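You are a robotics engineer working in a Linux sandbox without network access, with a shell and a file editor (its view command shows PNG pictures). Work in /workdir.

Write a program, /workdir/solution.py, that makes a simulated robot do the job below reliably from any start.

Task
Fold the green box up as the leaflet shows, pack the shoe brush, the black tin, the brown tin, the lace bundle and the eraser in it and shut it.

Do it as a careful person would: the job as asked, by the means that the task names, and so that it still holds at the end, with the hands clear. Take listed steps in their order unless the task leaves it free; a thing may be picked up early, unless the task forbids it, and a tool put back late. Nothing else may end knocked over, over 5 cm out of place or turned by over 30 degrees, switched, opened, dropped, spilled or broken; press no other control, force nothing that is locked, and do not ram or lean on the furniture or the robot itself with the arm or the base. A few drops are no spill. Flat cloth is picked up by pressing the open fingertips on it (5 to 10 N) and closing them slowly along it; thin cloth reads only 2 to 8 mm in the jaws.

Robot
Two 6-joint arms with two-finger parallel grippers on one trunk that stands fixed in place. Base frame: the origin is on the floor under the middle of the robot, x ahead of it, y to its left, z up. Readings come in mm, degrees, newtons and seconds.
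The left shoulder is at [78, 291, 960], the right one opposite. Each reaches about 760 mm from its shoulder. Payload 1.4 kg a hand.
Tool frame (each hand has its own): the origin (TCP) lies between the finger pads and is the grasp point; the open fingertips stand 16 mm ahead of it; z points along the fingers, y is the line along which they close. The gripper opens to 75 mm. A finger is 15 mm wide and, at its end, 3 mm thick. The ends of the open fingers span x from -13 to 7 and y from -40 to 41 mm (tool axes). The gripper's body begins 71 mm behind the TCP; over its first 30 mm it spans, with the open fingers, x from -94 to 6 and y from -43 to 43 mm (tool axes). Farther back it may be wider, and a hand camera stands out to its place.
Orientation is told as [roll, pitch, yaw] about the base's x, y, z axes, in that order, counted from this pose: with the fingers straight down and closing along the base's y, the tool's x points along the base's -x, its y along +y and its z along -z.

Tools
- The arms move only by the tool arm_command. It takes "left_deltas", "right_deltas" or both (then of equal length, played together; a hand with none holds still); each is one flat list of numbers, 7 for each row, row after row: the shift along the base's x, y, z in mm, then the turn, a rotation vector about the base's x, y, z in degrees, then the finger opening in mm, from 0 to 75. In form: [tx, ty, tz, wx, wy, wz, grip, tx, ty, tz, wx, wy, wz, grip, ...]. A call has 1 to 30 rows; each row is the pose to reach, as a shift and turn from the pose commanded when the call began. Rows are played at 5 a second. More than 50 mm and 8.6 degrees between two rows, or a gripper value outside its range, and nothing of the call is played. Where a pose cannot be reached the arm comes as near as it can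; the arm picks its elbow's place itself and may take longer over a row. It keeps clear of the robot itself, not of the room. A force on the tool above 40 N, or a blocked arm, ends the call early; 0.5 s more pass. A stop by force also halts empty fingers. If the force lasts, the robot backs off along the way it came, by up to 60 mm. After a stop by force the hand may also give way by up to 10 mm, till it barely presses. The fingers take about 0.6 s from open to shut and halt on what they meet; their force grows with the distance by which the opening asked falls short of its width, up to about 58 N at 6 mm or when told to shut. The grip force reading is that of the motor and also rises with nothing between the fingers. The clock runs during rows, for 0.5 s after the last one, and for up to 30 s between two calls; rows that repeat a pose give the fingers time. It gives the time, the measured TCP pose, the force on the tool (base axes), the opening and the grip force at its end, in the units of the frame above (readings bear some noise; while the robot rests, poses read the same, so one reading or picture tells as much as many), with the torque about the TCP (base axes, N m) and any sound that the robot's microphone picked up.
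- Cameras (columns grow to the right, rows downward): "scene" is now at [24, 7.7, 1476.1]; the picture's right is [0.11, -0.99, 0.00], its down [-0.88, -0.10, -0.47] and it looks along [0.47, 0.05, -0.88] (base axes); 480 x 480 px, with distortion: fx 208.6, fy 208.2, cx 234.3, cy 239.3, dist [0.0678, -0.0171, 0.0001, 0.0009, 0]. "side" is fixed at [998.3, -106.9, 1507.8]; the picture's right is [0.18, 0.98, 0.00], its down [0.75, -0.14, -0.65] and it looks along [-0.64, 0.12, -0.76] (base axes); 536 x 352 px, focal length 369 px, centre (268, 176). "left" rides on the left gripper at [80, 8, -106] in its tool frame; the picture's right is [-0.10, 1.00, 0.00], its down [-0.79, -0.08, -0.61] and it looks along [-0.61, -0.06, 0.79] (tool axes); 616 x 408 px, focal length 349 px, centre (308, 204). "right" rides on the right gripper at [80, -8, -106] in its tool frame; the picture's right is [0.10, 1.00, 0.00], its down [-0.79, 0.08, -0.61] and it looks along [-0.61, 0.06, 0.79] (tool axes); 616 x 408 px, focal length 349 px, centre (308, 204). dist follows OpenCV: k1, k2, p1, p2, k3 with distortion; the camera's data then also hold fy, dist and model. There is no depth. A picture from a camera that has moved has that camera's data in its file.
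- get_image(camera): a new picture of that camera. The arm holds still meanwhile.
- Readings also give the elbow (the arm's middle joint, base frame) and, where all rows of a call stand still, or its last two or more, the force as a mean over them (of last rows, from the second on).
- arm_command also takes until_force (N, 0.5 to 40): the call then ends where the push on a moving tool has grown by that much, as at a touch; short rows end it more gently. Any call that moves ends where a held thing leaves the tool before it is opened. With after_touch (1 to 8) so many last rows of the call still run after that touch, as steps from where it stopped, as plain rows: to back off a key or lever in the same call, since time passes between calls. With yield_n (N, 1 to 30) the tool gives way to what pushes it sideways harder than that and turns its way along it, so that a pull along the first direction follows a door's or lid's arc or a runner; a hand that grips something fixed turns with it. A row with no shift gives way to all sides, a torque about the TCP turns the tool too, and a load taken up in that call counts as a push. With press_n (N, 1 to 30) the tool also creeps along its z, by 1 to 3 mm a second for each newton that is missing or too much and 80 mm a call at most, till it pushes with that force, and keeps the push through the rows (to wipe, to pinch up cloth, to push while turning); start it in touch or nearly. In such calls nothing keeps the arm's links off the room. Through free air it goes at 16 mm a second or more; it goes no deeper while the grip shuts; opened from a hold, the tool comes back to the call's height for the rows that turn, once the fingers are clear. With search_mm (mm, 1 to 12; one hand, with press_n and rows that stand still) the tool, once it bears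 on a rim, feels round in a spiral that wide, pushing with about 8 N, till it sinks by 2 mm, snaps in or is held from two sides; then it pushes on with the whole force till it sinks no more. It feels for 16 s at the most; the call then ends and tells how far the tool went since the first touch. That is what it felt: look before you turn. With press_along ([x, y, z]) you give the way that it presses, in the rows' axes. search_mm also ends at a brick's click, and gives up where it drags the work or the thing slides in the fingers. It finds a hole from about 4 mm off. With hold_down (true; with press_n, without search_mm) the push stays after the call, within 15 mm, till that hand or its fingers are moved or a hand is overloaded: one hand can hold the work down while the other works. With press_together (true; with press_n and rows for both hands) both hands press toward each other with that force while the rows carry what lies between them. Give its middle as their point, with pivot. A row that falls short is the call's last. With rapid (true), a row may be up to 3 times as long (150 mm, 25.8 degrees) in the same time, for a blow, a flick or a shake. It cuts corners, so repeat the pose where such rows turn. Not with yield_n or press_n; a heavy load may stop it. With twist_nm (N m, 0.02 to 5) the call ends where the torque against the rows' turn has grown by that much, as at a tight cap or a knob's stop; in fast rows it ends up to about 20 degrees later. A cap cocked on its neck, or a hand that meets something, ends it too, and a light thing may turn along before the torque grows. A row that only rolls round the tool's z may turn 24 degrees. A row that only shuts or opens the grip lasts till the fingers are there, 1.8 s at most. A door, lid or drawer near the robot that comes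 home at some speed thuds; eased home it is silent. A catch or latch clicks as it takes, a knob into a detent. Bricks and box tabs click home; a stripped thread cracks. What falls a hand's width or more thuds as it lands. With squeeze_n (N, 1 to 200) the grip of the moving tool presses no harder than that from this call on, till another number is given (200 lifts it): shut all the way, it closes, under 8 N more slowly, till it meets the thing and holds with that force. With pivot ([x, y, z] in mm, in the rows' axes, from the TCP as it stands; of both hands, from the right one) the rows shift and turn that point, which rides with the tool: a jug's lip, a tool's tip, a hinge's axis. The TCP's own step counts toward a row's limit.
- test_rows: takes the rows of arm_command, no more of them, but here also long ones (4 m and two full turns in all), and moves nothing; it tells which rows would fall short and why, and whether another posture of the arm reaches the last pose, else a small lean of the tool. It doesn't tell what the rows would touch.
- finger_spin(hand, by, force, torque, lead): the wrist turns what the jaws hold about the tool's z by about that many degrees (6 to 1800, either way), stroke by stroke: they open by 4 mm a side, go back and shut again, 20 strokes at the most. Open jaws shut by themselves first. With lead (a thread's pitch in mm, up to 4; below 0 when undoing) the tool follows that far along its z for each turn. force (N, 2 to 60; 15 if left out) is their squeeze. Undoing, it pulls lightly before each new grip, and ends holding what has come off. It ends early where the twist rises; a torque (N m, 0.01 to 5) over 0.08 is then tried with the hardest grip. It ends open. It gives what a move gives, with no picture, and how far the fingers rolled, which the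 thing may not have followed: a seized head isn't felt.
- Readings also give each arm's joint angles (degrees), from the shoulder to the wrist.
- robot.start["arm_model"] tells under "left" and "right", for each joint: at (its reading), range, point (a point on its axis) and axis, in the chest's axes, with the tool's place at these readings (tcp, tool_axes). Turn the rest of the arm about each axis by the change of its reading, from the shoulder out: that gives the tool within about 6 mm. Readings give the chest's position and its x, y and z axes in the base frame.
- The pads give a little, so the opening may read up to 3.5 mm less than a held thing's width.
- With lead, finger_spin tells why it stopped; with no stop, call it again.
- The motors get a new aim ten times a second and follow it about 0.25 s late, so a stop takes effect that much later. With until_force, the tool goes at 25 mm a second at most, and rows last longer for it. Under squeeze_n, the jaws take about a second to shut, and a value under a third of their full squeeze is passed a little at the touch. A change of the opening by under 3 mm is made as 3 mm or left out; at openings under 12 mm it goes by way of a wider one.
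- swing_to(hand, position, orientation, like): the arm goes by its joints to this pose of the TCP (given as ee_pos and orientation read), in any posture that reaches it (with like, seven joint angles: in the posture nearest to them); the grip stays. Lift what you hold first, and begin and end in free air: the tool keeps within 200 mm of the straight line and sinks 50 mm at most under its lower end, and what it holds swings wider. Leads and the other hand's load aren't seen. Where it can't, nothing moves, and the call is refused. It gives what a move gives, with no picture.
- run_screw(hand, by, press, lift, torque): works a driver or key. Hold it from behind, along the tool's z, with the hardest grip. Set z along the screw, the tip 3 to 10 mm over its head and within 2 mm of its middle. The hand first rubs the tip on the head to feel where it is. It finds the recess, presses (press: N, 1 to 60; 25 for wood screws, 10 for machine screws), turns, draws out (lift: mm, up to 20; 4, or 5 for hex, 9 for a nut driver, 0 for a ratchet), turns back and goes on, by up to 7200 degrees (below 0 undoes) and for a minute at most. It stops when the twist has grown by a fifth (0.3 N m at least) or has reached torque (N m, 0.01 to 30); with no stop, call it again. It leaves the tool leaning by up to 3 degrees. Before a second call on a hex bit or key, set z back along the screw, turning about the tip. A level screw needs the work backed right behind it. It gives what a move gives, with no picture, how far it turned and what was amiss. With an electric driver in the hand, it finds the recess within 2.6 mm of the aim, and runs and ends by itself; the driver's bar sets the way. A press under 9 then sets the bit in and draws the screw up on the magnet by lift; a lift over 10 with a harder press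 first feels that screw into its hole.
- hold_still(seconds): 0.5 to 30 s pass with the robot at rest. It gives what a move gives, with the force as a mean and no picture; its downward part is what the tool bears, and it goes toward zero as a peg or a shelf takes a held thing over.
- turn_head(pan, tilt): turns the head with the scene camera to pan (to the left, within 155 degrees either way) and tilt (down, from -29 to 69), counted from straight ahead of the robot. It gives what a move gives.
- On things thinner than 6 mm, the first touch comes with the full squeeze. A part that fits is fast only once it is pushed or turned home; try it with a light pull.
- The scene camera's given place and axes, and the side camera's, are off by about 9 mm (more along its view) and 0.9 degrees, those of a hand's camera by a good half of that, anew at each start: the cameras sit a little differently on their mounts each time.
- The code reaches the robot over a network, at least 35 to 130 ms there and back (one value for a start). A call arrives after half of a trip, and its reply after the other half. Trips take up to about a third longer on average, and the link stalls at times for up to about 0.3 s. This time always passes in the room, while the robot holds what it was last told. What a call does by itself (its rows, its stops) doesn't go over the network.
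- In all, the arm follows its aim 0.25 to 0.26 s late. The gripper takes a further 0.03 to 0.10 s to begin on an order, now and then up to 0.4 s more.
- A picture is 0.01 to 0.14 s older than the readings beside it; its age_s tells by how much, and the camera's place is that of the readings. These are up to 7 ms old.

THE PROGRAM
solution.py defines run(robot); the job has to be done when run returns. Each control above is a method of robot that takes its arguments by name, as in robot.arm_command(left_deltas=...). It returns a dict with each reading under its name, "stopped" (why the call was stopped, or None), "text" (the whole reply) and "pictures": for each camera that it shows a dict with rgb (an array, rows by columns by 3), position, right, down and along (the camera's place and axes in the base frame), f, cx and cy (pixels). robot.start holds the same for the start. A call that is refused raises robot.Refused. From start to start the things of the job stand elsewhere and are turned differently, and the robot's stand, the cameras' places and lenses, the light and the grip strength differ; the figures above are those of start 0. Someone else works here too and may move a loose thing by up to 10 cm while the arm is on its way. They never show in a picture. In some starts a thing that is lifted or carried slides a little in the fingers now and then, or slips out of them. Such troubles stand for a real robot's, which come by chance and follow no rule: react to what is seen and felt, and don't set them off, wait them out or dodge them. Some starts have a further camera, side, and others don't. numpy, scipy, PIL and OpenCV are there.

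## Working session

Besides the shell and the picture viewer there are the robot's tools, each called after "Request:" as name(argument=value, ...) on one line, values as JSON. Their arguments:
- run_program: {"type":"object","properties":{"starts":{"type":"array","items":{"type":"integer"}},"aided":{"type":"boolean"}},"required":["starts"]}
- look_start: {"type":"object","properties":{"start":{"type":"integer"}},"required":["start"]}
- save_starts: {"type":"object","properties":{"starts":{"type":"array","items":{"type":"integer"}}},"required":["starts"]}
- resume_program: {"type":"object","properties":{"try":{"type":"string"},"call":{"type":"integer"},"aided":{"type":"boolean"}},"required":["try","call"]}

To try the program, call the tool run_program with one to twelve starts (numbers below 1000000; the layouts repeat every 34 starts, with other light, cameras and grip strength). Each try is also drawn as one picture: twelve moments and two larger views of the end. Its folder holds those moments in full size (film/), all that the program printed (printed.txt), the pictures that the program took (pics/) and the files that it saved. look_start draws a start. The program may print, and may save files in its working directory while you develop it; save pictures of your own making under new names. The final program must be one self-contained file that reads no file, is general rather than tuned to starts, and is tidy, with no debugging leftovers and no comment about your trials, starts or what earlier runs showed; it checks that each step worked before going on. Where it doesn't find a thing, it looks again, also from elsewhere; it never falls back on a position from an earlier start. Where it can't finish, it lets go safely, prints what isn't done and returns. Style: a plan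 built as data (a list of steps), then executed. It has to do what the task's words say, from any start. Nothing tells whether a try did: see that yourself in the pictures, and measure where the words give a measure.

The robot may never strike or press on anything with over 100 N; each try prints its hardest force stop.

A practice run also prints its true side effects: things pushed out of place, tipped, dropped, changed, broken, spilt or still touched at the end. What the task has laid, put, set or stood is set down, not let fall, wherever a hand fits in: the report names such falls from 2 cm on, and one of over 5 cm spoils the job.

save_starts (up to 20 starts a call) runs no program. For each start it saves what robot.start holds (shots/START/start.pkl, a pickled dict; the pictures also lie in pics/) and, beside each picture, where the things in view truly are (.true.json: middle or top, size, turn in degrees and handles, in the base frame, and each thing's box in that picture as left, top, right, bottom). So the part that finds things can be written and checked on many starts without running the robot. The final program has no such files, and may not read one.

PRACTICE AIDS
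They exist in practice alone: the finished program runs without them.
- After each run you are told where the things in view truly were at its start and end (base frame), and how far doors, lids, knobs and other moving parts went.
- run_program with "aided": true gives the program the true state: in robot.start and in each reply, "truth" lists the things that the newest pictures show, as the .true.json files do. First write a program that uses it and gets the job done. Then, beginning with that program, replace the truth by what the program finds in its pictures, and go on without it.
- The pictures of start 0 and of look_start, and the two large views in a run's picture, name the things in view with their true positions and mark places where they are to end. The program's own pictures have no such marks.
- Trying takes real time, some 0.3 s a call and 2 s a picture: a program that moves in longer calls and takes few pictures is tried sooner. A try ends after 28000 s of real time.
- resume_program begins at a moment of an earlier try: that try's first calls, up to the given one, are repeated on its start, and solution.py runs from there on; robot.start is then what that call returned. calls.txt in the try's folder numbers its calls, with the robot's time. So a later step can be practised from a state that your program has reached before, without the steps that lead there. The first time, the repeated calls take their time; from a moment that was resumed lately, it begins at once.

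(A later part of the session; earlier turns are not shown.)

```bash
cd /workdir && for s in 61 49; do echo == $s; sed -n '/^9 fold the left back/,/^15 pack/p;/^20 shut/,$p' runs/085_start$s/log.txt | grep -v "spot\|miss" | cut -c1-200; done
```

```text
== 61
9 fold the left back ear in #445 t=959 real=1755 cpu=134 rows=2768
  shift [96. 53. 35.]
  go l30 [carrying, left, 0, 0, 1] None
  go l19 [pinching, left back ear, (-143.0, 132.0), 0.0, 1, 120, {left: 87}] (array([-101.5,  -60. ]), 475)
   ! 468 ['stopped in row 5 (right hand): the arm was blocked (hand on something outside); the commanded pose is now the ']
fold the left back ear in: a move was cut short: stopped in row 5 (right hand): the arm was blocked (hand on something outside); the commanded pose is now the measured one
  #476 see 0.88 p153 [458. 282.  82.] d [2. 3. 0.] lbe=-21~1
  go l17 [sweeping, left back ear, 22, 240, 180, 146] (array([-101.5,  -30. ]), 331)
  #496 see 0.88 p159 [457. 282.  82.] d [1. 2. 0.] lbe=90~2
10 raise the back wall #496 t=1069 real=1963 cpu=153 rows=3073
  #501 see 0.88 p162 [456. 283.  82.] d [-1.  1.  0.] lbe=90~2 rbe=87~1
  go l25 [carrying, left, -35, -15, 1] None
  #520 see 0.90 p168 [484. 301.  47.] d [ 1. -1.  1.] back=28~1
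11 raise the lid #520 t=1123 real=2072 cpu=168 rows=3188
  go l17 [swinging, tuck, (0, 362), -1, 20, -20, 60] (array([-101.5,  -60. ]), 487)
  #538 see 0.90 p174 [484. 300.  46.] d [ 1. -2.  0.] lid=32~1
12 fold the right wing in #538 t=1176 real=2178 cpu=172 rows=3348
  shift [-94. -97.   0.]
  go l30 [carrying, left, 40, 15, 1] None
  go l20 [pinching, right wing, (136.0, 289), -90.0, -1.0, 100, {tuck: 0}] (array([ 0., 10.]), 203)
  #575 see 0.86 p186 [390. 206.  47.] d [ 4. -2. -0.] rw=54~2
  go l18 [pinching, right wing, (136.0, 289), -98.0, -1.0, 162, {back: 65, tuck: -25}] (array([ 0., 10.]), 343)
  #597 see 0.92 p192 [387. 207.  47.] d [ 1.  1. -0.] lid=27~1 rw=91~2
13 fold the left wing in #597 t=1324 real=2501 cpu=186 rows=3803
  shift [57. -1.  9.]
  go l30 [carrying, left, -40, 0, 1] None
  go l19 [pinching, left wing, (-136.0, 289), -90.0, 1.0, 100, {tuck: 0}] (array([-45., -35.]), 188)
  #633 see 0.88 p204 [442. 205.  58.] d [ 1. -0.  1.] lw=53~2
  go l18 [pinching, left wing, (-136.0, 289), -82.0, 1.0, 162, {back: 65, tuck: -25}] (array([  0., -35.]), 347)
  #655 see 0.96 p210 [441. 206.  58.] d [ 1. -1.  1.] lw=94~1
14 fold the tuck in #655 t=1452 real=2776 cpu=199 rows=4164
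  shift [-14. -13.  16.]
  go l28 [carrying, right, 0, 0, -1] None
  go r11 [pinching, tuck, (-40, 345), -50, -1, 130, {back: 24}] (array([101.5,  20. ]), 558)
  #677 see 0.71 p219 [432. 193.  76.] d [5. 2. 1.]
  #694 see 0.88 p222 [424. 190.  78.] d [-7. -2.  2.] tuck=72~1
15 pack the shoe brush #694 t=1536 real=2952 cpu=216 rows=4371
20 shut the lid #876 t=1831 real=3461 cpu=249 rows=5240
  #881 see 0.89 p292 [314. 164.   7.] d [2. 1. 0.] tuck=69~2 lw=93~1 rw=91~2
  go l20 [shutting, 50, -1, 15, -20] (array([ 90., -89.]), 486)
shut the lid: the lid does not follow the fingers
  #906 see 0.81 p300 [308. 161.  11.] d [-3. -1.  5.] back=29~2 lid=53~2
  shift [ 37. -16. -24.]
  go r30 [carrying, right, -40, 30, 1] None
  #913 see 0.67 p303 [309. 160.  11.] d [ 0. -1. -1.]
  go l26 [pinching, tuck, (0, 345), -50, -1, 130, {back: 12, lid: 12}] (array([101.5, -60. ]), 58)
  #928 see 0.67 p309 [345. 149. -12.] d [-2.  2.  0.]
shut the lid: the fingers did not get hold of the card
  #942 see 0.81 p312 [344. 148. -13.] d [-1. -1. -0.] back=43~2 lid=24~2
  go l18 [shutting, 0, -1, 15, -20] (array([ 90., -89.]), 474)
shut the lid: the lid does not follow the fingers
  #964 see 0.89 p318 [346. 148. -12.] d [-2.  1.  0.] back=48~1 lid=33~1 tuck=68~1
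  go l20 [shutting, 0, -1, 15, -5] (array([ 90., -89.]), 343)
shut the lid: the lid does not follow the fingers
  #985 see 0.89 p324 [345. 148. -12.] d [-1.  1.  0.] back=48~1 lid=33~1
  go l16 [shutting, 50, -1, 15, -5] (array([ 90., -89.]), 486)
shut the lid: the lid does not follow the fingers
  #1006 see 0.90 p330 [347. 150. -12.] d [1. 3. 0.] back=46~1 lid=35~2
  go l12 [shutting, 0, -1, 15, -20] (array([ 90., -89.]), 473)
   ! 1015 ['stopped in row 6 (right hand): the arm was blocked (hand on something outside); the commanded pose is now the ']
shut the lid: a move was cut short: stopped in row 6 (right hand): the arm was blocked (hand on something outside); the commanded pose is now the measured one
  #1023 see 0.85 p336 [346. 148. -12.] d [-1. -2.  0.] back=48~2 lid=32~2
  go l12 [shutting, 0, -1, 15, -5] (array([ 90., -89.]), 342)
shut the lid: the lid does not follow the fingers
  #1045 see 0.90 p342 [346. 151. -12.] d [-0.  2.  0.] back=48~1 lid=33~1
  shift [47. 52. 33.]
  go r30 [carrying, left, -40, -30, -1] None
  go l26 [shutting, -50, -1, 15, -20] (array([ 60., -89.]), 487)
shut the lid: the lid does not follow the fingers
  #1084 see 0.91 p354 [395. 198.  21.] d [1. 1. 0.] back=46~1 lid=34~1
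Stopped: could not shut the lid. Not done: shut the lid.
== 49
9 fold the left back ear in #382 t=848 real=1567 cpu=106 rows=2472
  shift [107. -46.  22.]
  go l30 [carrying, right, 0, -15, -1] None
  go r16 [sweeping, left back ear, 22, 60, 180, 146] (array([101.5, -30. ]), 137)
  #414 see 0.85 p126 [379. 173.  65.] d [-0.  2. -1.] lbe=86~1
10 raise the back wall #414 t=917 real=1704 cpu=122 rows=2630
  #419 see 0.85 p129 [378. 174.  65.] d [-1.  1.  0.] lbe=86~1 rbe=87~1
  go l30 [carrying, right, 35, 15, -1] None
  #437 see 0.94 p135 [326. 127.  -2.] d [ 2.  6. -0.] back=29~1
11 raise the lid #437 t=968 real=1806 cpu=137 rows=2730
  go l18 [swinging, tuck, (0, 362), -1, 20, -20, 60] (array([101.5, -60. ]), 487)
  #455 see 0.89 p141 [326. 127.  -2.] d [0. 1. 1.] lid=31~1
12 fold the right wing in #455 t=1020 real=1918 cpu=141 rows=2884
  shift [51. 33. 41.]
  go l23 [carrying, right, 0, 0, -1] None
  go l20 [pinching, right wing, (136.0, 289), -90.0, -1.0, 100, {tuck: 0}] (array([-45.,  10.]), 200)
  #490 see 0.91 p153 [375. 158.  38.] d [ 4. -2. -0.] rw=45~3
  go l20 [pinching, right wing, (136.0, 289), -90.0, -1.0, 100, {back: 65, tuck: 0}] (array([ 0., 10.]), 203)
  #510 see 0.91 p159 [375. 160.  39.] d [ 3. -1.  1.] rw=45~4
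  go l18 [pinching, right wing, (136.0, 289), -98.0, -1.0, 162, {back: 65, tuck: -25}] (array([ 0., 10.]), 199)
  #535 see 0.94 p165 [375. 162.  38.] d [ 4.  0. -1.] rw=94~1
13 fold the left wing in #535 t=1191 real=2246 cpu=161 rows=3327
  shift [  8.  37. -40.]
  go r30 [carrying, left, -40, -30, -1] None
  #541 see 0.87 p168 [372. 167.  38.] d [-4.  5.  0.]
  go l20 [pinching, left wing, (-136.0, 289), -70.0, -1.0, 100, {tuck: 0}] (array([-45.,  10.]), 201)
  #575 see 0.93 p177 [383. 195.  -1.] d [ 2. -1.  0.] lw=57~1
  shift [-7. -7. 25.]
  go l30 [carrying, left, -40, -15, 1] None
  go l18 [pinching, left wing, (-136.0, 289), -82.0, 1.0, 162, {tuck: -25}] (array([-45., -35.]), 58)
  #615 see 0.94 p189 [377. 188.  24.] d [2. 0. 0.] lw=95~1
14 fold the tuck in #615 t=1350 real=2625 cpu=179 rows=3758
  go l10 [pinching, tuck, (40, 345), -70, -1, 116, {back: 24}] (array([-101.5,  -60. ]), 58)
  #639 see 0.92 p195 [378. 188.  23.] d [ 2. -4. -1.] tuck=65~2
15 pack the shoe brush #639 t=1415 real=2777 cpu=194 rows=3905
20 shut the lid #798 t=1672 real=3268 cpu=208 rows=4681
  #804 see 0.91 p256 [377. 186.  23.] d [-2. -2. -0.] tuck=64~2 lw=95~1 rw=103~3
  go l23 [shutting, 0, -1, 15, -20] (array([-90., -89.]), 486)
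  #834 see 0.94 p263 [348. 233.  18.] d [-28.  45.  -5.] back=48~1 lid=55~1 tuck=33~1 rw=90~2
  #841 see 0.95 p266 [348. 234.  18.] d [ 0.  1. -0.] back=50~1 lid=53~1 tuck=34~1 rw=91~1
  #846 see 0.92 p269 [350. 233.  18.] d [ 2. -1.  0.] tuck=34~1 lw=94~1 rw=90~2
14 fold the tuck in #849 t=1797 real=3523 cpu=240 rows=4995
  shift [  4. -33. -28.]
  go r25 [carrying, left, 40, -30, -1] None
  go l25 [pinching, tuck, (0, 345), -50, -1, 130, {back: 12, lid: 12}] (array([101.5, -60. ]), 187)
  #889 see 0.82 p282 [360. 206.  -8.] d [ 4.  4. -1.] back=12~1 lid=41~1 tuck=71~1
  go l26 [pinching, tuck, (0, 345), -75, -1, 130, {back: 12, lid: 12}] (array([ 0., 10.]), 186)
  #913 see 0.80 p288 [360. 206.  -8.] d [3. 2. 0.] back=3~1 lid=39~1 tuck=72~1
  shift [-20.  26.  25.]
  go r30 [carrying, left, 0, -30, -1] None
  #927 see 0.87 p294 [349. 226.  16.] d [10. -6. -1.]
  go l20 [shutting, 50, -1, 15, -20] (array([-60., -89.]), 486)
shut the lid: the lid does not follow the fingers
  #945 see 0.91 p300 [365. 215.   6.] d [ 17. -12.  -9.] back=13~1 lid=46~1
  #950 see 0.90 p303 [365. 215.   6.] d [-0.  0. -0.] back=13~1 lid=46~1
  go l26 [pinching, tuck, (40, 345), -70, -1, 130, {back: 12, lid: 12}] (array([-101.5,  -60. ]), 57)
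  #972 see 0.88 p309 [367. 214.   6.] d [ 1. -3. -1.] back=6~1 lid=35~1 tuck=73~1
  go l17 [shutting, -50, -1, 15, -20] (array([ 90., -89.]), 487)
shut the lid: the lid does not follow the fingers
  #991 see 0.86 p315 [371. 187.  14.] d [  5. -27.   8.] back=14~1 lid=44~1
  #997 see 0.85 p318 [371. 187.  14.] d [ 0.  0. -0.] back=14~1 lid=44~1
  go l16 [pinching, tuck, (0, 345), -75, -1, 130, {back: 12, lid: 12}] (array([-101.5,  -60. ]), 227)
  #1021 see 0.90 p324 [371. 186.  14.] d [ 1. -3. -0.] back=8~1 lid=34~1 tuck=74~1
  go l16 [shutting, -50, -1, 0, -20] (array([ 90., -89.]), 486)
shut the lid: the lid does not follow the fingers
  #1040 see 0.92 p330 [367. 178.  19.] d [-2. -7.  5.] back=12~1 lid=46~1
  #1045 see 0.94 p333 [367. 178.  19.] d [-0.  0.  0.] back=15~1 lid=43~1
  go l16 [pinching, tuck, (40, 345), -70, -1, 130, {back: 12, lid: 12}] (array([-45.,  10.]), 199)
  #1065 see 0.95 p339 [368. 178.  18.] d [ 1. -0. -0.] back=7~1 lid=36~1 tuck=73~1
  go l13 [shutting, 0, -1, 15, -20] (array([-60., -89.]), 341)
  #1089 see 0.90 p345 [368. 173.  18.] d [ 2. -6. -0.] back=26~1 lid=62~1 tuck=74~2 lw=105~1
  #1096 see 0.87 p348 [368. 176.  18.] d [-0.  3.  0.] back=27~1 lid=62~1 tuck=75~1 lw=105~1
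  shift [-92.  -5. -99.]
  go l30 [carrying, right, 0, 15, -1] None
  #1102 see 0.74 p351 [372. 173.  17.] d [ 4. -4. -2.]
  #1113 see 0.86 p354 [314. 185. -45.] d [ 6. 12.  1.]
  go l13 [carrying, right, 0, 0, 1] None
  go r24 [pinching, tuck, (0, 345), -130, 1, 130, {back: 12, lid: 12}] (array([-101.5,   20. ]), 127)
  #1154 see 0.88 p366 [278. 173. -80.] d [ 0. -1.  1.] back=13~1 lid=40~1 tuck=74~1
  shift [ 16. -77.  73.]
  go l30 [carrying, right, 0, -15, 1] None
  #1171 see 0.88 p372 [286. 100.  -9.] d [-7.  5. -2.]
  go l21 [shutting, 0, -1, 0, -20] (array([101.5, -60. ]), 499)
  #1196 see 0.46 p378 [284. 101.  -9.] d [0. 0. 0.] back=87~3 lid=93~2
  #1199 see 0.44 p381 [284. 101.  -9.] d [0. 0. 0.] back=87~5 lid=93~6
  #1204 see 0.51 p384 [251.  78. -13.] d [-33. -24.  -4.] front=90~1 top=90~1 back=67~4 lid=-12~5 tuck=79~10 rw=104~3
  shift [ 55. -11.  -9.]
  go l26 [carrying, right, 40, 15, -1] None
  #1210 see 0.53 p387 [272.  84. -21.] d [20.  6. -8.]
shut the lid: the box has been moved
  #1215 see 0.81 p390 [268.  86. -18.] d [-4.  2.  3.] back=21~2 lid=52~2 lw=105~9 rw=95~1
  #1222 see 0.89 p393 [267.  89. -18.] d [-1.  3. -0.] back=19~1 lid=56~1 lw=106~1 rw=94~1
  shift [ 35. 154. -75.]
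  go l28 [carrying, right, 40, 15, 1] None
  go l23 [pinching, tuck, (-40, 345), -110, 1, 130, {back: 12, lid: 12}] (array([101.5, -30. ]), 489)
  #1263 see 0.87 p405 [302. 238. -92.] d [ 3. -7.  1.] back=10~1 lid=37~1 tuck=73~1
  shift [  9. -87.  70.]
  go l30 [carrying, right, -40, -15, 1] None
  #1280 see 0.82 p411 [304. 153. -24.] d [-7.  3. -2.]
  go l14 [shutting, 50, -1, 15, -5] (array([101.5, -60. ]), 499)
  #1306 see 0.88 p417 [298. 155. -23.] d [-5.  2.  1.] back=21~1 lid=63~1 tuck=75~1
  #1312 see 0.83 p420 [299. 155. -23.] d [ 0.  0. -0.] back=20~1 lid=64~1 tuck=75~1
Stopped: could not shut the lid. Not done: shut the lid.
```

View /workdir/runs/085_start61/film.png

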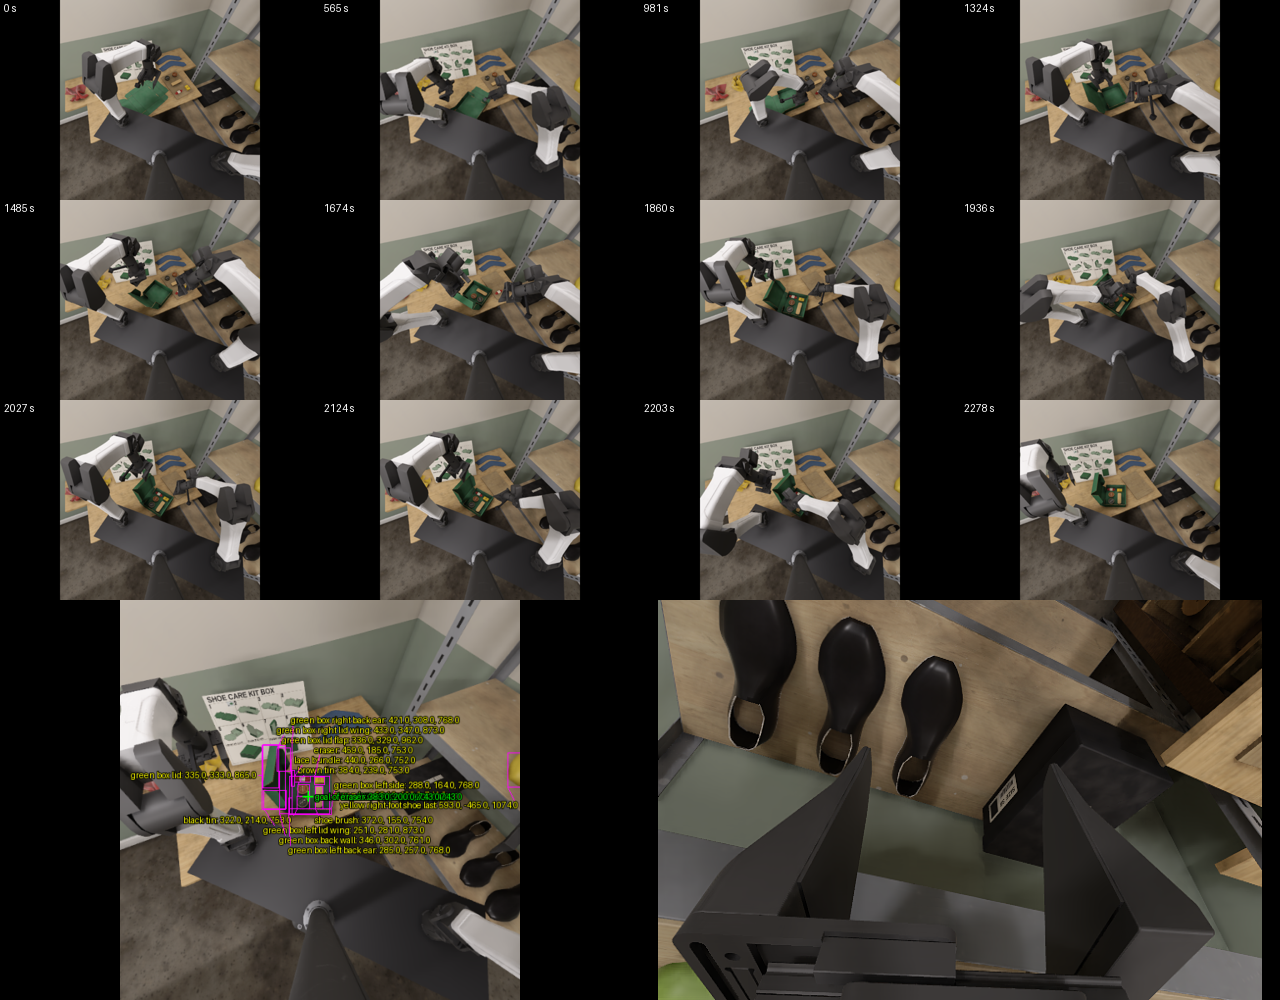

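```bash
cd /workdir && sed -n '/^@stroke/,$p' src/h_strokes.py | sed -n '/^def shutting/,$p'; sed -n 1,52p src/c_box.py; grep -n "CURLED\b.*=\|^SHUT\b\|^CURLED" src/*.py; for s in 37 43 45 52 55 56 57 59 62 65; do echo == $s; sed -n '/^20 shut/,$p' runs/085_start$s/log.txt | grep -v "spot\|miss" | cut -c1-130; done
```

```text
def shutting(box, u, flip, slant, lean):
    """One finger pushes the lid over and down; the other one bends the tuck in, so that it goes behind the front wall."""
    move = Move(family("back") + ["base"], abs(slant) / 10)
    back, lid, tuck = (box.folds[name] for name in ("back", "lid", "tuck"))
    depth = 45   # how far from the tuck's crease the fingertip touches the lid

    def push(part, back, lid, tilt, grip, bend=tuck, backward=0, down=None, off=0, up=0):
        now = box.folded(dict(back=back, lid=lid, tuck=bend))
        R = box.R @ rot(tilt * X) @ attitude(-Z * cos(slant) + X * sin(slant), flip * X)
        side, inset = np.sign(dot(R[:, 1], box.R[:, 1])), depth * (back + lid < 90 + tilt)
        p = now.on("lid", (u, 317.5 - depth + inset, -CARD / 2 - 2 * (not inset)))
        force = folding_force(now, "lid", p, .25) if down is None else box.R @ [0, backward, -down]
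        move.add(part, now, p + off * side * R[:, 1] - up * R[:, 2], R, grip, force, np.array([0, side * grip / 2, 16 - inset]))

    if lid > SHUT:
        push("near", back, lid, -12, 62, down=0, up=50)
        push("over", back, lid, -12, 62, down=0, up=8)
        move.held = len(move.ways)
    else:
        tilt = np.clip(back + lid - 90, lean, 8)
        push("near", back, lid, tilt, 75, down=0, off=14, up=85)
        push("meet", back, lid, tilt, 75, down=0, off=14)
        path = [(back + (90 - back) * t, lid + min(18, 56 - lid) * t) for t in np.linspace(0, 1, 9)]
        for now in path + [(90, angle) for angle in spread(path[-1][1], 61, 6)[1:]]:
            push("over", *now, np.interp(sum(now), [back + lid, 151], [tilt, -3]), 75)
        move.held = len(move.ways)
        # Each row gives the lid's angle, the hand's tilt, its opening, the tuck's angle, and the push backward and down.
        for row in [*np.linspace((65, 3, 68, tuck, 0, 1.5), (69, 26, 45, 115, 2.5, 1.3), 8),
                    (74, 28, 44, 114, 2.5, 1.6), (78, 29, 44, 113, 2.5, 1.8), (82, 27, 43, 112, 2.5, 2), (85, 18, 43, 108, 2, 2.5)]:
            push("hook", 87, *row)
        for row in ((87, 8, 43, 95, 1, 4), (88, 4, 62, 90, 0, 5), (93, -12, 62, 86, 0, 5)):
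            push("down", 87, *row)
    push("press", 87, 93, -12, 62, 86, down=15)
    push("away", 87, 93, -12, 62, 86, down=0)
    push("away", 87, 93, -12, 62, 86, down=0, up=50)
    return move


def shut_moves(box):
    return [shutting(box, u, flip, slant, lean) for u in (-50, 0, 50) for flip in (1, -1) for slant in (0, -15, 15) for lean in (-20, -5)]
# ---------------------------------------------------------------- the box

CARD = 3.0


def rectangle(u, v0, v1):
    return [(-u, v0), (u, v0), (u, v1), (-u, v1)]


def blank():
    """Each panel of the flat blank: its parent, the way out from its crease, the crease's distance, its outline.

    u runs from the base's middle to the right side, v to the lid. Folding the base tips the box onto its back.
    """
    tabs = [(-95.5, -203.3), (-73, -203.3), (-72, -206.3), (-41, -206.3), (-40, -203.3)]
    panels = {
        "base": (None, -Y, -91.5, rectangle(101.5, -91.5, 91.5)),
        "front": ("base", -Y, 91.5, rectangle(101.5, -144.5, -91.5)),
        "top": ("front", -Y, 144.5, [(-98.3, -151.5), (98.3, -151.5), (101.5, -144.5), (-101.5, -144.5)]),
        "inner": ("top", -Y, 151.5, tabs + [(-u, v) for u, v in tabs[::-1]] + [(98.3, -151.5), (-98.3, -151.5)]),
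        "back": ("base", Y, 91.5, rectangle(101.5, 91.5, 144.5)),
        "lid": ("back", Y, 144.5, rectangle(97, 144.5, 317.5)),
        "tuck": ("lid", Y, 317.5, [(-92, 317.5), (92, 317.5), (80, 362), (-80, 362)]),
    }
    ear = np.array([(104.5, 88), (152.3, 88), (152.3, 129), (143, 148), (104.5, 148)])
    wing = np.array([(97, 150), (106, 152.5), (113, 157), (124, 169), (132, 181.5), (141.7, 200), (141.7, 293.5),
                     (97, 310.5)])
    for side, s in (("left", -1), ("right", 1)):
        panels[side] = ("base", s * X, 101.5, np.array([(101.5, -88), (154.4, -88), (154.4, 88), (101.5, 88)]) * [s, 1])
        panels[side + " front ear"] = (side, -Y, 88, ear * [s, -1])
        panels[side + " back ear"] = (side, Y, 88, ear * [s, 1])
        panels[side + " wing"] = ("lid", s * X, 97, wing * [s, 1])
    return {name: (*p[:3], np.c_[p[3], np.zeros(len(p[3]))]) for name, p in panels.items()}


PANELS = blank()
FRONT_EARS, BACK_EARS = ["right front ear", "left front ear"], ["right back ear", "left back ear"]
LID, WINGS = ["back", "lid", "tuck"], ["right wing", "left wing"]
LOCKED = {**dict.fromkeys(["left", "right", "front", "top", *FRONT_EARS], 90.), "inner": 88.}   # once the tabs are home
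AXES = {name: cross(panel[1], Z) for name, panel in PANELS.items()}
EDGES = {name: np.concatenate([np.linspace(a, b, int(norm(b - a) / 40) + 1, endpoint=False)
                               for a, b in zip(p[3], np.roll(p[3], -1, 0))]) for name, p in PANELS.items()}


def family(name):
    """A panel and all that hangs on it."""
    names = [name]
    for other, panel in PANELS.items():
        if panel[0] in names:
            names.append(other)
    return names

src/h_strokes.py:3:CURLED, SHUT = 40, 70   # beyond the first of these angles a lid that is let go stands curled; beyond the second its tuck is in
src/j_job.py:337:        if CURLED < self.box.folds["lid"] <= SHUT:
== 37
20 shut the lid #816 t=1678 real=3181 cpu=226 rows=4753
  #823 see 0.95 p264 [298. 126. 186.] d [-1. -1. -0.] tuck=76~2 lw=95~2 rw=98~2
  shift [ 57. -51.  34.]
  go l30 [carrying, left, 0, 0, -1] None
  go r17 [shutting, 0, 1, -15, -5] (array([-90., -89.]), 570)
  #866 see 0.94 p277 [349.  78. 220.] d [-0.  2.  1.] back=84~2 lid=95~1
== 43
20 shut the lid #808 t=1684 real=3252 cpu=211 rows=4740
  #814 see 0.93 p254 [401. 184.  -1.] d [ 2. -0.  0.] tuck=77~1 lw=93~1 rw=94~1
  go l24 [shutting, -50, -1, 15, -20] (array([ 60., -89.]), 486)
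  #842 see 0.94 p261 [393. 180.   2.] d [-5. -3.  3.] back=88~1 lid=92~1 lw=101~15
== 45
20 shut the lid #738 t=1546 real=2908 cpu=188 rows=4515
  #743 see 0.89 p230 [510. 230. 382.] d [ 0.  0. -0.] tuck=71~1 lw=91~2 rw=93~1
  shift [-72. -43. -20.]
  go l30 [carrying, left, -40, 0, 1] None
  #762 see 0.94 p237 [443. 190. 363.] d [5. 3. 1.]
  go l23 [shutting, -50, -1, 15, -20] (array([ 60., -89.]), 486)
  #788 see 0.90 p243 [439. 191. 363.] d [-4.  2.  1.] back=89~2 lid=91~2 tuck=74~15 lw=100~15
== 52
20 shut the lid #832 t=1747 real=3371 cpu=235 rows=5114
  #838 see 0.87 p279 [411.  63.  66.] d [0. 1. 0.] tuck=72~2 lw=107~13 rw=96~1
  #843 see 0.88 p282 [410.  64.  66.] d [-1.  2. -0.] tuck=72~1 lw=94~2 rw=95~1
  shift [-12.  -1. -68.]
  go l22 [carrying, front, -40, 0, 1] None
  #853 see 0.77 p286 [415.  60.  66.] d [ 4. -4. -0.]
  go l25 [shutting, -50, -1, 15, -20] (array([ 90., -89.]), 474)
  #885 see 0.91 p295 [396.  67.  -0.] d [-1.  3.  1.] back=87~1 lid=92~1
== 55
20 shut the lid #919 t=1927 real=3832 cpu=271 rows=5463
  #924 see 0.91 p291 [393.  67. 114.] d [-1.  1.  0.] tuck=6~9 lw=98~1 rw=93~1
  #930 see 0.92 p294 [392.  67. 114.] d [-1.  0. -0.] tuck=75~1 lw=96~1 rw=93~1
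  shift [  9. -10.  15.]
  go l30 [carrying, right, 0, 15, -1] None
  go l22 [shutting, 50, 1, -15, -5] (array([-101.5,  -60. ]), 486)
  #970 see 0.92 p307 [395.  64. 127.] d [-3.  6. -0.] back=88~1 lid=89~1
== 56
20 shut the lid #837 t=1776 real=3404 cpu=229 rows=5174
  #843 see 0.93 p282 [390. 216.   0.] d [1. 1. 0.] tuck=76~1 lw=95~1 rw=95~1
  go l23 [shutting, -50, -1, 15, -20] (array([ 90., -89.]), 486)
  #871 see 0.96 p289 [391. 227.  -3.] d [ 1. 11. -2.] back=87~1 lid=92~2 rw=83~15
== 57
20 shut the lid #764 t=1576 real=3032 cpu=193 rows=4707
  #770 see 0.86 p257 [463. 161.  79.] d [-0.  2. -0.] tuck=74~1 lw=93~1 rw=95~1
  shift [-85.  49. -59.]
  go l30 [carrying, right, 0, 0, -1] None
  go l26 [shutting, 50, -1, 15, -20] (array([-90., -89.]), 487)
  #809 see 0.91 p270 [377. 208.  19.] d [ 1.  1. -2.] back=86~1 lid=94~1 lw=101~15
== 59
20 shut the lid #732 t=1565 real=3200 cpu=188 rows=4488
  #737 see 0.87 p245 [363. -41. -11.] d [0. 0. 0.] tuck=73~1 lw=96~2 rw=94~1
  shift [ -1.  44. -12.]
  go r30 [carrying, left, -40, -15, -1] None
  go l25 [shutting, 0, -1, 15, -20] (array([ 90., -89.]), 474)
shut the lid: the lid does not follow the fingers
  #772 see 0.84 p258 [361.  -0. -24.] d [-0.  2.  0.] back=42~1 lid=21~1
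  #778 see 0.86 p261 [361.   1. -24.] d [-1.  1. -0.] back=43~1 lid=21~1
  go l23 [shutting, 0, -1, 15, -5] (array([ 90., -89.]), 473)
  #799 see 0.91 p267 [360.   2. -25.] d [-1.  4. -1.] back=90~3 lid=88~7
  #805 see 0.91 p270 [360.   1. -24.] d [ 0. -1.  0.] back=90~1 lid=89~1 rw=85~15
== 62
20 shut the lid #792 t=1640 real=3178 cpu=224 rows=4780
  #797 see 0.90 p259 [414. 174.   1.] d [0. 0. 0.] tuck=74~1 lw=95~1 rw=94~1
  go l23 [shutting, -50, -1, 15, -20] (array([ 90., -89.]), 486)
  #823 see 0.95 p266 [409. 169.   1.] d [-4. -3.  1.] back=86~1 lid=93~1 tuck=73~9
== 65
20 shut the lid #875 t=1819 real=3628 cpu=246 rows=5259
  #880 see 0.87 p301 [389. 105. 480.] d [-3. -1. -0.] tuck=77~2 lw=92~2 rw=96~15
  #885 see 0.83 p304 [391. 106. 480.] d [1. 1. 0.] tuck=77~1 lw=92~1 rw=90~1
  go l20 [shutting, 0, 1, -15, -5] (array([-101.5,  -60. ]), 486)
  #913 see 0.94 p311 [389. 109. 481.] d [-3.  5.  1.] back=86~1 lid=92~1
```

```bash
cd /workdir && awk '{n=substr($1,2)+0} (n>=886&&n<=902)||(n>=948&&n<=960)' runs/085_start61/detail.txt | sed 's/dev \[[^]]*\]//g' | cut -c1-170; echo; awk '{n=substr($1,2)+0} (n>=810&&n<=830)||(n>=930&&n<=940)' runs/085_start49/detail.txt | sed 's/dev \[[^]]*\]//g'| cut -c1-170; ls runs/085_start61/pics | tail -70 | grep png | tr '\n' ' '
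```

```text
#887 r lag [ 1.4 -0.4  2.8] F [0. 0. 0.]  g0.0/37 |
#888 l lag [-0.4  0.9  0.3] F [0. 0. 0.]  g74.7/0 |
#892 r lag [-0.5  0.5  1.3] F [0. 0. 0.]  g0.0/36 |
#893 r lag [1.8 0.8 1.2] F [  0.   0. -12.]  g0.0/36 |
#895 l lag [ -1.1 -23.9 -16. ] F [ 0.  -1.  -1.7]  g75.3/2 | r lag [2.1 0.1 1.7] F [ -0.    0.7 -12. ]  g0.0/36 |
#896 l lag [ -1.1 -23.8 -16. ] F [ 0.  -1.  -1.7]  g75.3/2 |
#897 l lag [ 0.1  0.2 -2.9] F [0. 0. 0.]  g74.7/0 | r lag [1.7 1.3 1.7] F [  0.   0. -12.]  g0.0/36 |
#898 r lag [-0.7  0.9  0.2] F [0. 0. 0.]  g0.0/36 |
#899 r lag [0.4 0.6 0.6] F [0. 0. 0.]  g0.0/36 |
#900 l lag [-5.6  0.8 -1.6] F [0. 0. 0.]  g74.7/0 |
#901 l lag [3.6 0.8 1.8] F [0. 0. 0.]  g74.7/0 |
#949 r lag [0.6 2.  3.8] F [0. 0. 0.]  g0.0/40 |
#950 r lag [0.7 2.4 1.2] F [  0.   0. -12.]  g0.0/40 |
#952 l lag [  0.6 -23.8 -17.4] F [ 0.  -1.  -1.7]  g75.3/3 | r lag [0.9 2.8 3.2] F [  0.    0.7 -12. ]  g0.0/40 |
#953 l lag [  0.6 -23.4 -17.2] F [ 0.  -1.  -1.7]  g75.3/3 |
#955 l lag [-0.4  3.2 -0.6] F [0. 0. 0.]  g74.7/0 | r lag [-1.4  2.1  3.6] F [  0.   0. -12.]  g0.0/40 |
#956 r lag [-0.9 -0.4  0.1] F [0. 0. 0.]  g0.0/40 |
#957 r lag [3.8 6.1 7.4] F [0. 0. 0.]  g0.0/40 |
#958 l lag [0.6 5.1 0.9] F [0. 0. 0.]  g74.7/0 |
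#959 l lag [2.4 0.4 1.6] F [0. 0. 0.]  g74.7/0 |
#960 r lag [3.5 4.1 2.8] F [0. 0. 0.]  g74.7/0 |

#813 r lag [ 4.4 -1.1  3.5] F [0. 0. 0.]  g0.0/42 |
#814 r lag [ 2.8 -2.6  1.6] F [  0.   0. -12.]  g0.0/42 |
#816 l lag [  0.4 -14.9 -13.7] F [ 0.  -1.  -1.7]  g75.2/2 | r lag [ 3.  -3.8  1.6] F [ -0.    0.7 -12. ]  g0.0/42 |
#817 r lag [ 1.2 -1.5 -1.9] F [0. 0. 0.]  g0.0/42 |
#818 r lag [2.1 0.1 0.4] F [0. 0. 0.]  g0.0/41 |
#819 l lag [  7.4 -31.1 -22. ] F [-0.   2.  -2.5]  g65.5/17 |
#820 l lag [  5.7 -29.4  -6.2] F [ 0.   0.  -1.5]  g73.6/14 |
#821 l lag [ 10.9 -28.  -18.1] F [-0.   2.  -2.5]  g70.9/17 |
#822 l lag [ 1.8 -1.8  3.9] F [ 0.   0.  -1.5]  g68.9/0 |
#823 l lag [ 1.3 -6.5  2.3] F [-0.   2.  -2.5]  g42.1/0 |
#824 l lag [  3.6 -14.4  -2.9] F [ 0.  0. -5.]  g62.5/0 |
#825 l lag [  3.1 -14.4  -2. ] F [  0.   0. -15.]  g62.3/0 |
#827 l lag [-3.3  2.8 -0.7] F [0. 0. 0.]  g62.5/0 |
#828 l lag [1.8 1.  0.8] F [0. 0. 0.]  g75.1/0 |
#829 l lag [ 1.5 -0.1  1.2] F [0. 0. 0.]  g75.1/0 |
#830 r lag [ 3.8  0.9 -0.1] F [0. 0. 0.]  g75.1/0 |
#933 r lag [3.4 1.  0.7] F [0. 0. 0.]  g0.0/39 |
#934 r lag [4.9 0.8 0.4] F [  0.   0. -12.]  g0.0/39 |
#936 l lag [-25.  -57.  -30.9] F [-0.  -1.  -1.7]  g75.1/1 | r lag [5.6 0.7 0.6] F [  0.    0.7 -12. ]  g0.0/39 |
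#937 l lag [-24.6 -53.5 -30.1] F [-0.  -1.  -1.7]  g75.1/1 |
#938 l lag [ 0.5 -1.6 -1.4] F [0. 0. 0.]  g74.9/0 | r lag [6.  0.9 0.8] F [  0.   0. -12.]  g0.0/39 |
#939 r lag [ 1.3 -1.6 -1.1] F [0. 0. 0.]  g0.0/39 |
#940 r lag [2.5 1.1 0.1] F [0. 0. 0.]  g0.0/39 |
893_right.png 899_left.png 900_right.png 901_scene.png 909_left.png 910_right.png 911_scene.png 913_left.png 916_left.png 917_right.png 918_scene.png 920_left.png 922_right.png 926_left.png 927_right.png 928_scene.png 941_left.png 942_right.png 943_scene.png 948_left.png 949_right.png 950_scene.png 958_left.png 959_right.png 960_scene.png 963_left.png 964_right.png 965_scene.png 977_left.png 978_right.png 979_scene.png 983_left.png 984_right.png 985_scene.png 999_left.png 
```

```bash
cd /workdir && cat tools/mont.py; ls runs/085_start61/film; ls runs/085_start61/pics | grep png | sort -n | awk -F_ '$1>=885 && $1<=1010' | tr '\n' ' '; echo;  ls runs/085_start49/pics | grep png | sort -n | awk -F_ '$1>=800 && $1<=980' | tr '\n' ' '; for s in 37 43 45 52 55 56 57 59 62 65; do echo; echo -n "$s: "; grep "F \[.*-1\.7\]" runs/085_start$s/detail.txt | sed 's/dev \[[^]]*\]//g' | cut -c1-60 | tail -3; done
```

```text
import sys
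from PIL import Image, ImageDraw
def mont(files,out,cols,scale=1.0,labels=None):
    ims=[Image.open(f).convert('RGB') if isinstance(f,str) else f for f in files]
    ims=[i.resize((int(i.width*scale),int(i.height*scale)),Image.LANCZOS) for i in ims]
    w=max(i.width for i in ims);h=max(i.height for i in ims)
    rows=(len(ims)+cols-1)//cols
    M=Image.new('RGB',(w*cols,h*rows))
    for k,i in enumerate(ims):
        M.paste(i,((k%cols)*w,(k//cols)*h))
        l=labels[k] if labels else (files[k][-40:] if isinstance(files[k],str) else str(k))
        ImageDraw.Draw(M).text(((k%cols)*w+3,(k//cols)*h+3),l,fill=(255,255,0))
    M.save(out)
if __name__=='__main__':
    mont(sys.argv[4:],sys.argv[1],int(sys.argv[2]),float(sys.argv[3]))
00_0s.png
01_565s.png
02_981s.png
03_1324s.png
04_1485s.png
05_1674s.png
06_1860s.png
07_1936s.png
08_2027s.png
09_2124s.png
10_2203s.png
11_2278s.png
886_right.png 888_right.png 891_right.png 893_right.png 899_left.png 900_right.png 901_scene.png 909_left.png 910_right.png 911_scene.png 913_left.png 916_left.png 917_right.png 918_scene.png 920_left.png 922_right.png 926_left.png 927_right.png 928_scene.png 941_left.png 942_right.png 943_scene.png 948_left.png 949_right.png 950_scene.png 958_left.png 959_right.png 960_scene.png 963_left.png 964_right.png 965_scene.png 977_left.png 978_right.png 979_scene.png 983_left.png 984_right.png 985_scene.png 999_left.png 1000_right.png 1001_scene.png 1004_left.png 1005_right.png 1006_scene.png 
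800_right.png 801_scene.png 804_left.png 806_left.png 810_right.png 812_right.png 818_left.png 819_right.png 820_scene.png 828_left.png 829_right.png 830_scene.png 833_right.png 837_left.png 838_right.png 839_scene.png 841_right.png 845_left.png 846_right.png 847_scene.png 867_left.png 868_right.png 869_scene.png 874_left.png 875_right.png 876_scene.png 879_left.png 880_right.png 881_scene.png 884_right.png 886_left.png 887_right.png 888_scene.png 897_left.png 898_right.png 899_scene.png 904_left.png 905_right.png 906_scene.png 922_left.png 923_right.png 924_scene.png 929_left.png 930_right.png 931_scene.png 946_left.png 947_right.png 948_scene.png 950_left.png 951_right.png 952_scene.png 960_left.png 961_right.png 962_scene.png 965_left.png 966_right.png 967_scene.png 978_left.png 979_right.png 980_scene.png 
37: #186 l lag [ 2.4 -0.5 -2.1] F [0. 0. 0.]  g20.2/0 | r lag [ 
#482 l lag [ 2.9 -1.1 -0.9] F [0. 0. 0.]  g74.9/0 |
#852 r lag [-1.8  7.5  3.6] F [ 0.  -1.  -1.7]  g74.7/0 | l 

43: #504 l lag [ 0.8 -2.2  4.3] F [-0.  -0.8 -1.3]  g74.9/0 | r 
#588 l lag [-0.9  2.8  1.4] F [0. 0. 0.]  g1.9/59 | r lag [0
#827 l lag [-0.2  3.8  3.4] F [-0.  -1.  -1.7]  g74.9/0 | r 

45: #387 r lag [-0.5  2.1  0. ] F [0. 0. 0.]  g1.9/60 | l lag [-
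#390 r lag [-3.1  1.1 -4.3] F [0. 0. 0.]  g20.0/0 | l lag [-
#773 l lag [-0.9  5.1  1.1] F [ 0.  -1.  -1.7]  g75.1/0 | r 

52: #470 l lag [-1.6 -2.6 -3.3] F [ 0.  -0.8 -1.3]  g74.5/0 | r 
#871 r lag [5.2 3.2 4.1] F [  0.   0. -12.]  g0.0/35 |
#873 l lag [-1.   2.7  0.2] F [-0.  -1.  -1.7]  g75.1/0 | r 

55: #206 l lag [-0.1  1.1  2.2] F [0. 0. 0.]  g20.0/0 | r lag [-
#207 l lag [-0.3  0.6 -1.4] F [0. 0. 0.]  g20.0/0 | r lag [-
#957 l lag [-0.9  5.4  3.4] F [ 0.  -1.  -1.7]  g75.1/0 | r 

56: #858 l lag [2.2 3.  3.9] F [-0.  -1.  -1.7]  g75.0/0 | r lag

57: #796 l lag [-1.6  4.2  1.7] F [ 0.  -1.  -1.7]  g74.9/1 | r 

59: #762 l lag [ -0.7 -19.7 -22. ] F [ 0.  -1.  -1.7]  g75.2/3 |
#763 l lag [ -0.7 -19.7 -22. ] F [ 0.  -1.  -1.7]  g75.2/3 |
#787 l lag [-0.3  1.7  4. ] F [ 0.  -1.  -1.7]  g74.5/1 | r 

62: #325 r lag [-2.7 -2.6 -4.1] F [-0.   8.6 -1.7]  g50.6/4 | l 
#375 r lag [1.1 2.9 1.4] F [ 0.   0.5 -2. ]  g58.2/0 | l lag
#809 l lag [-0.8  4.6 -0.3] F [ 0.  -1.  -1.7]  g74.8/0 | r 

65: #900 l lag [1.8 5.8 0.5] F [-0.  -1.  -1.7]  g75.1/0 | r lag
```

```bash
cd /workdir/runs && ../py ../tools/mont.py /tmp/m.png 3 0.85 085_start61/pics/{886_right,888_right,891_right,893_right,899_left,900_right,909_left,910_right,916_left,917_right,958_left,959_right}.png; ../py ../tools/mont.py /tmp/m2.png 3 0.85 085_start61/pics/{963_left,964_right,977_left,978_right,983_left,984_right}.png 085_start49/pics/{818_left,819_right,828_left,829_right,837_left,838_right}.png
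```

```text
(no output)
```

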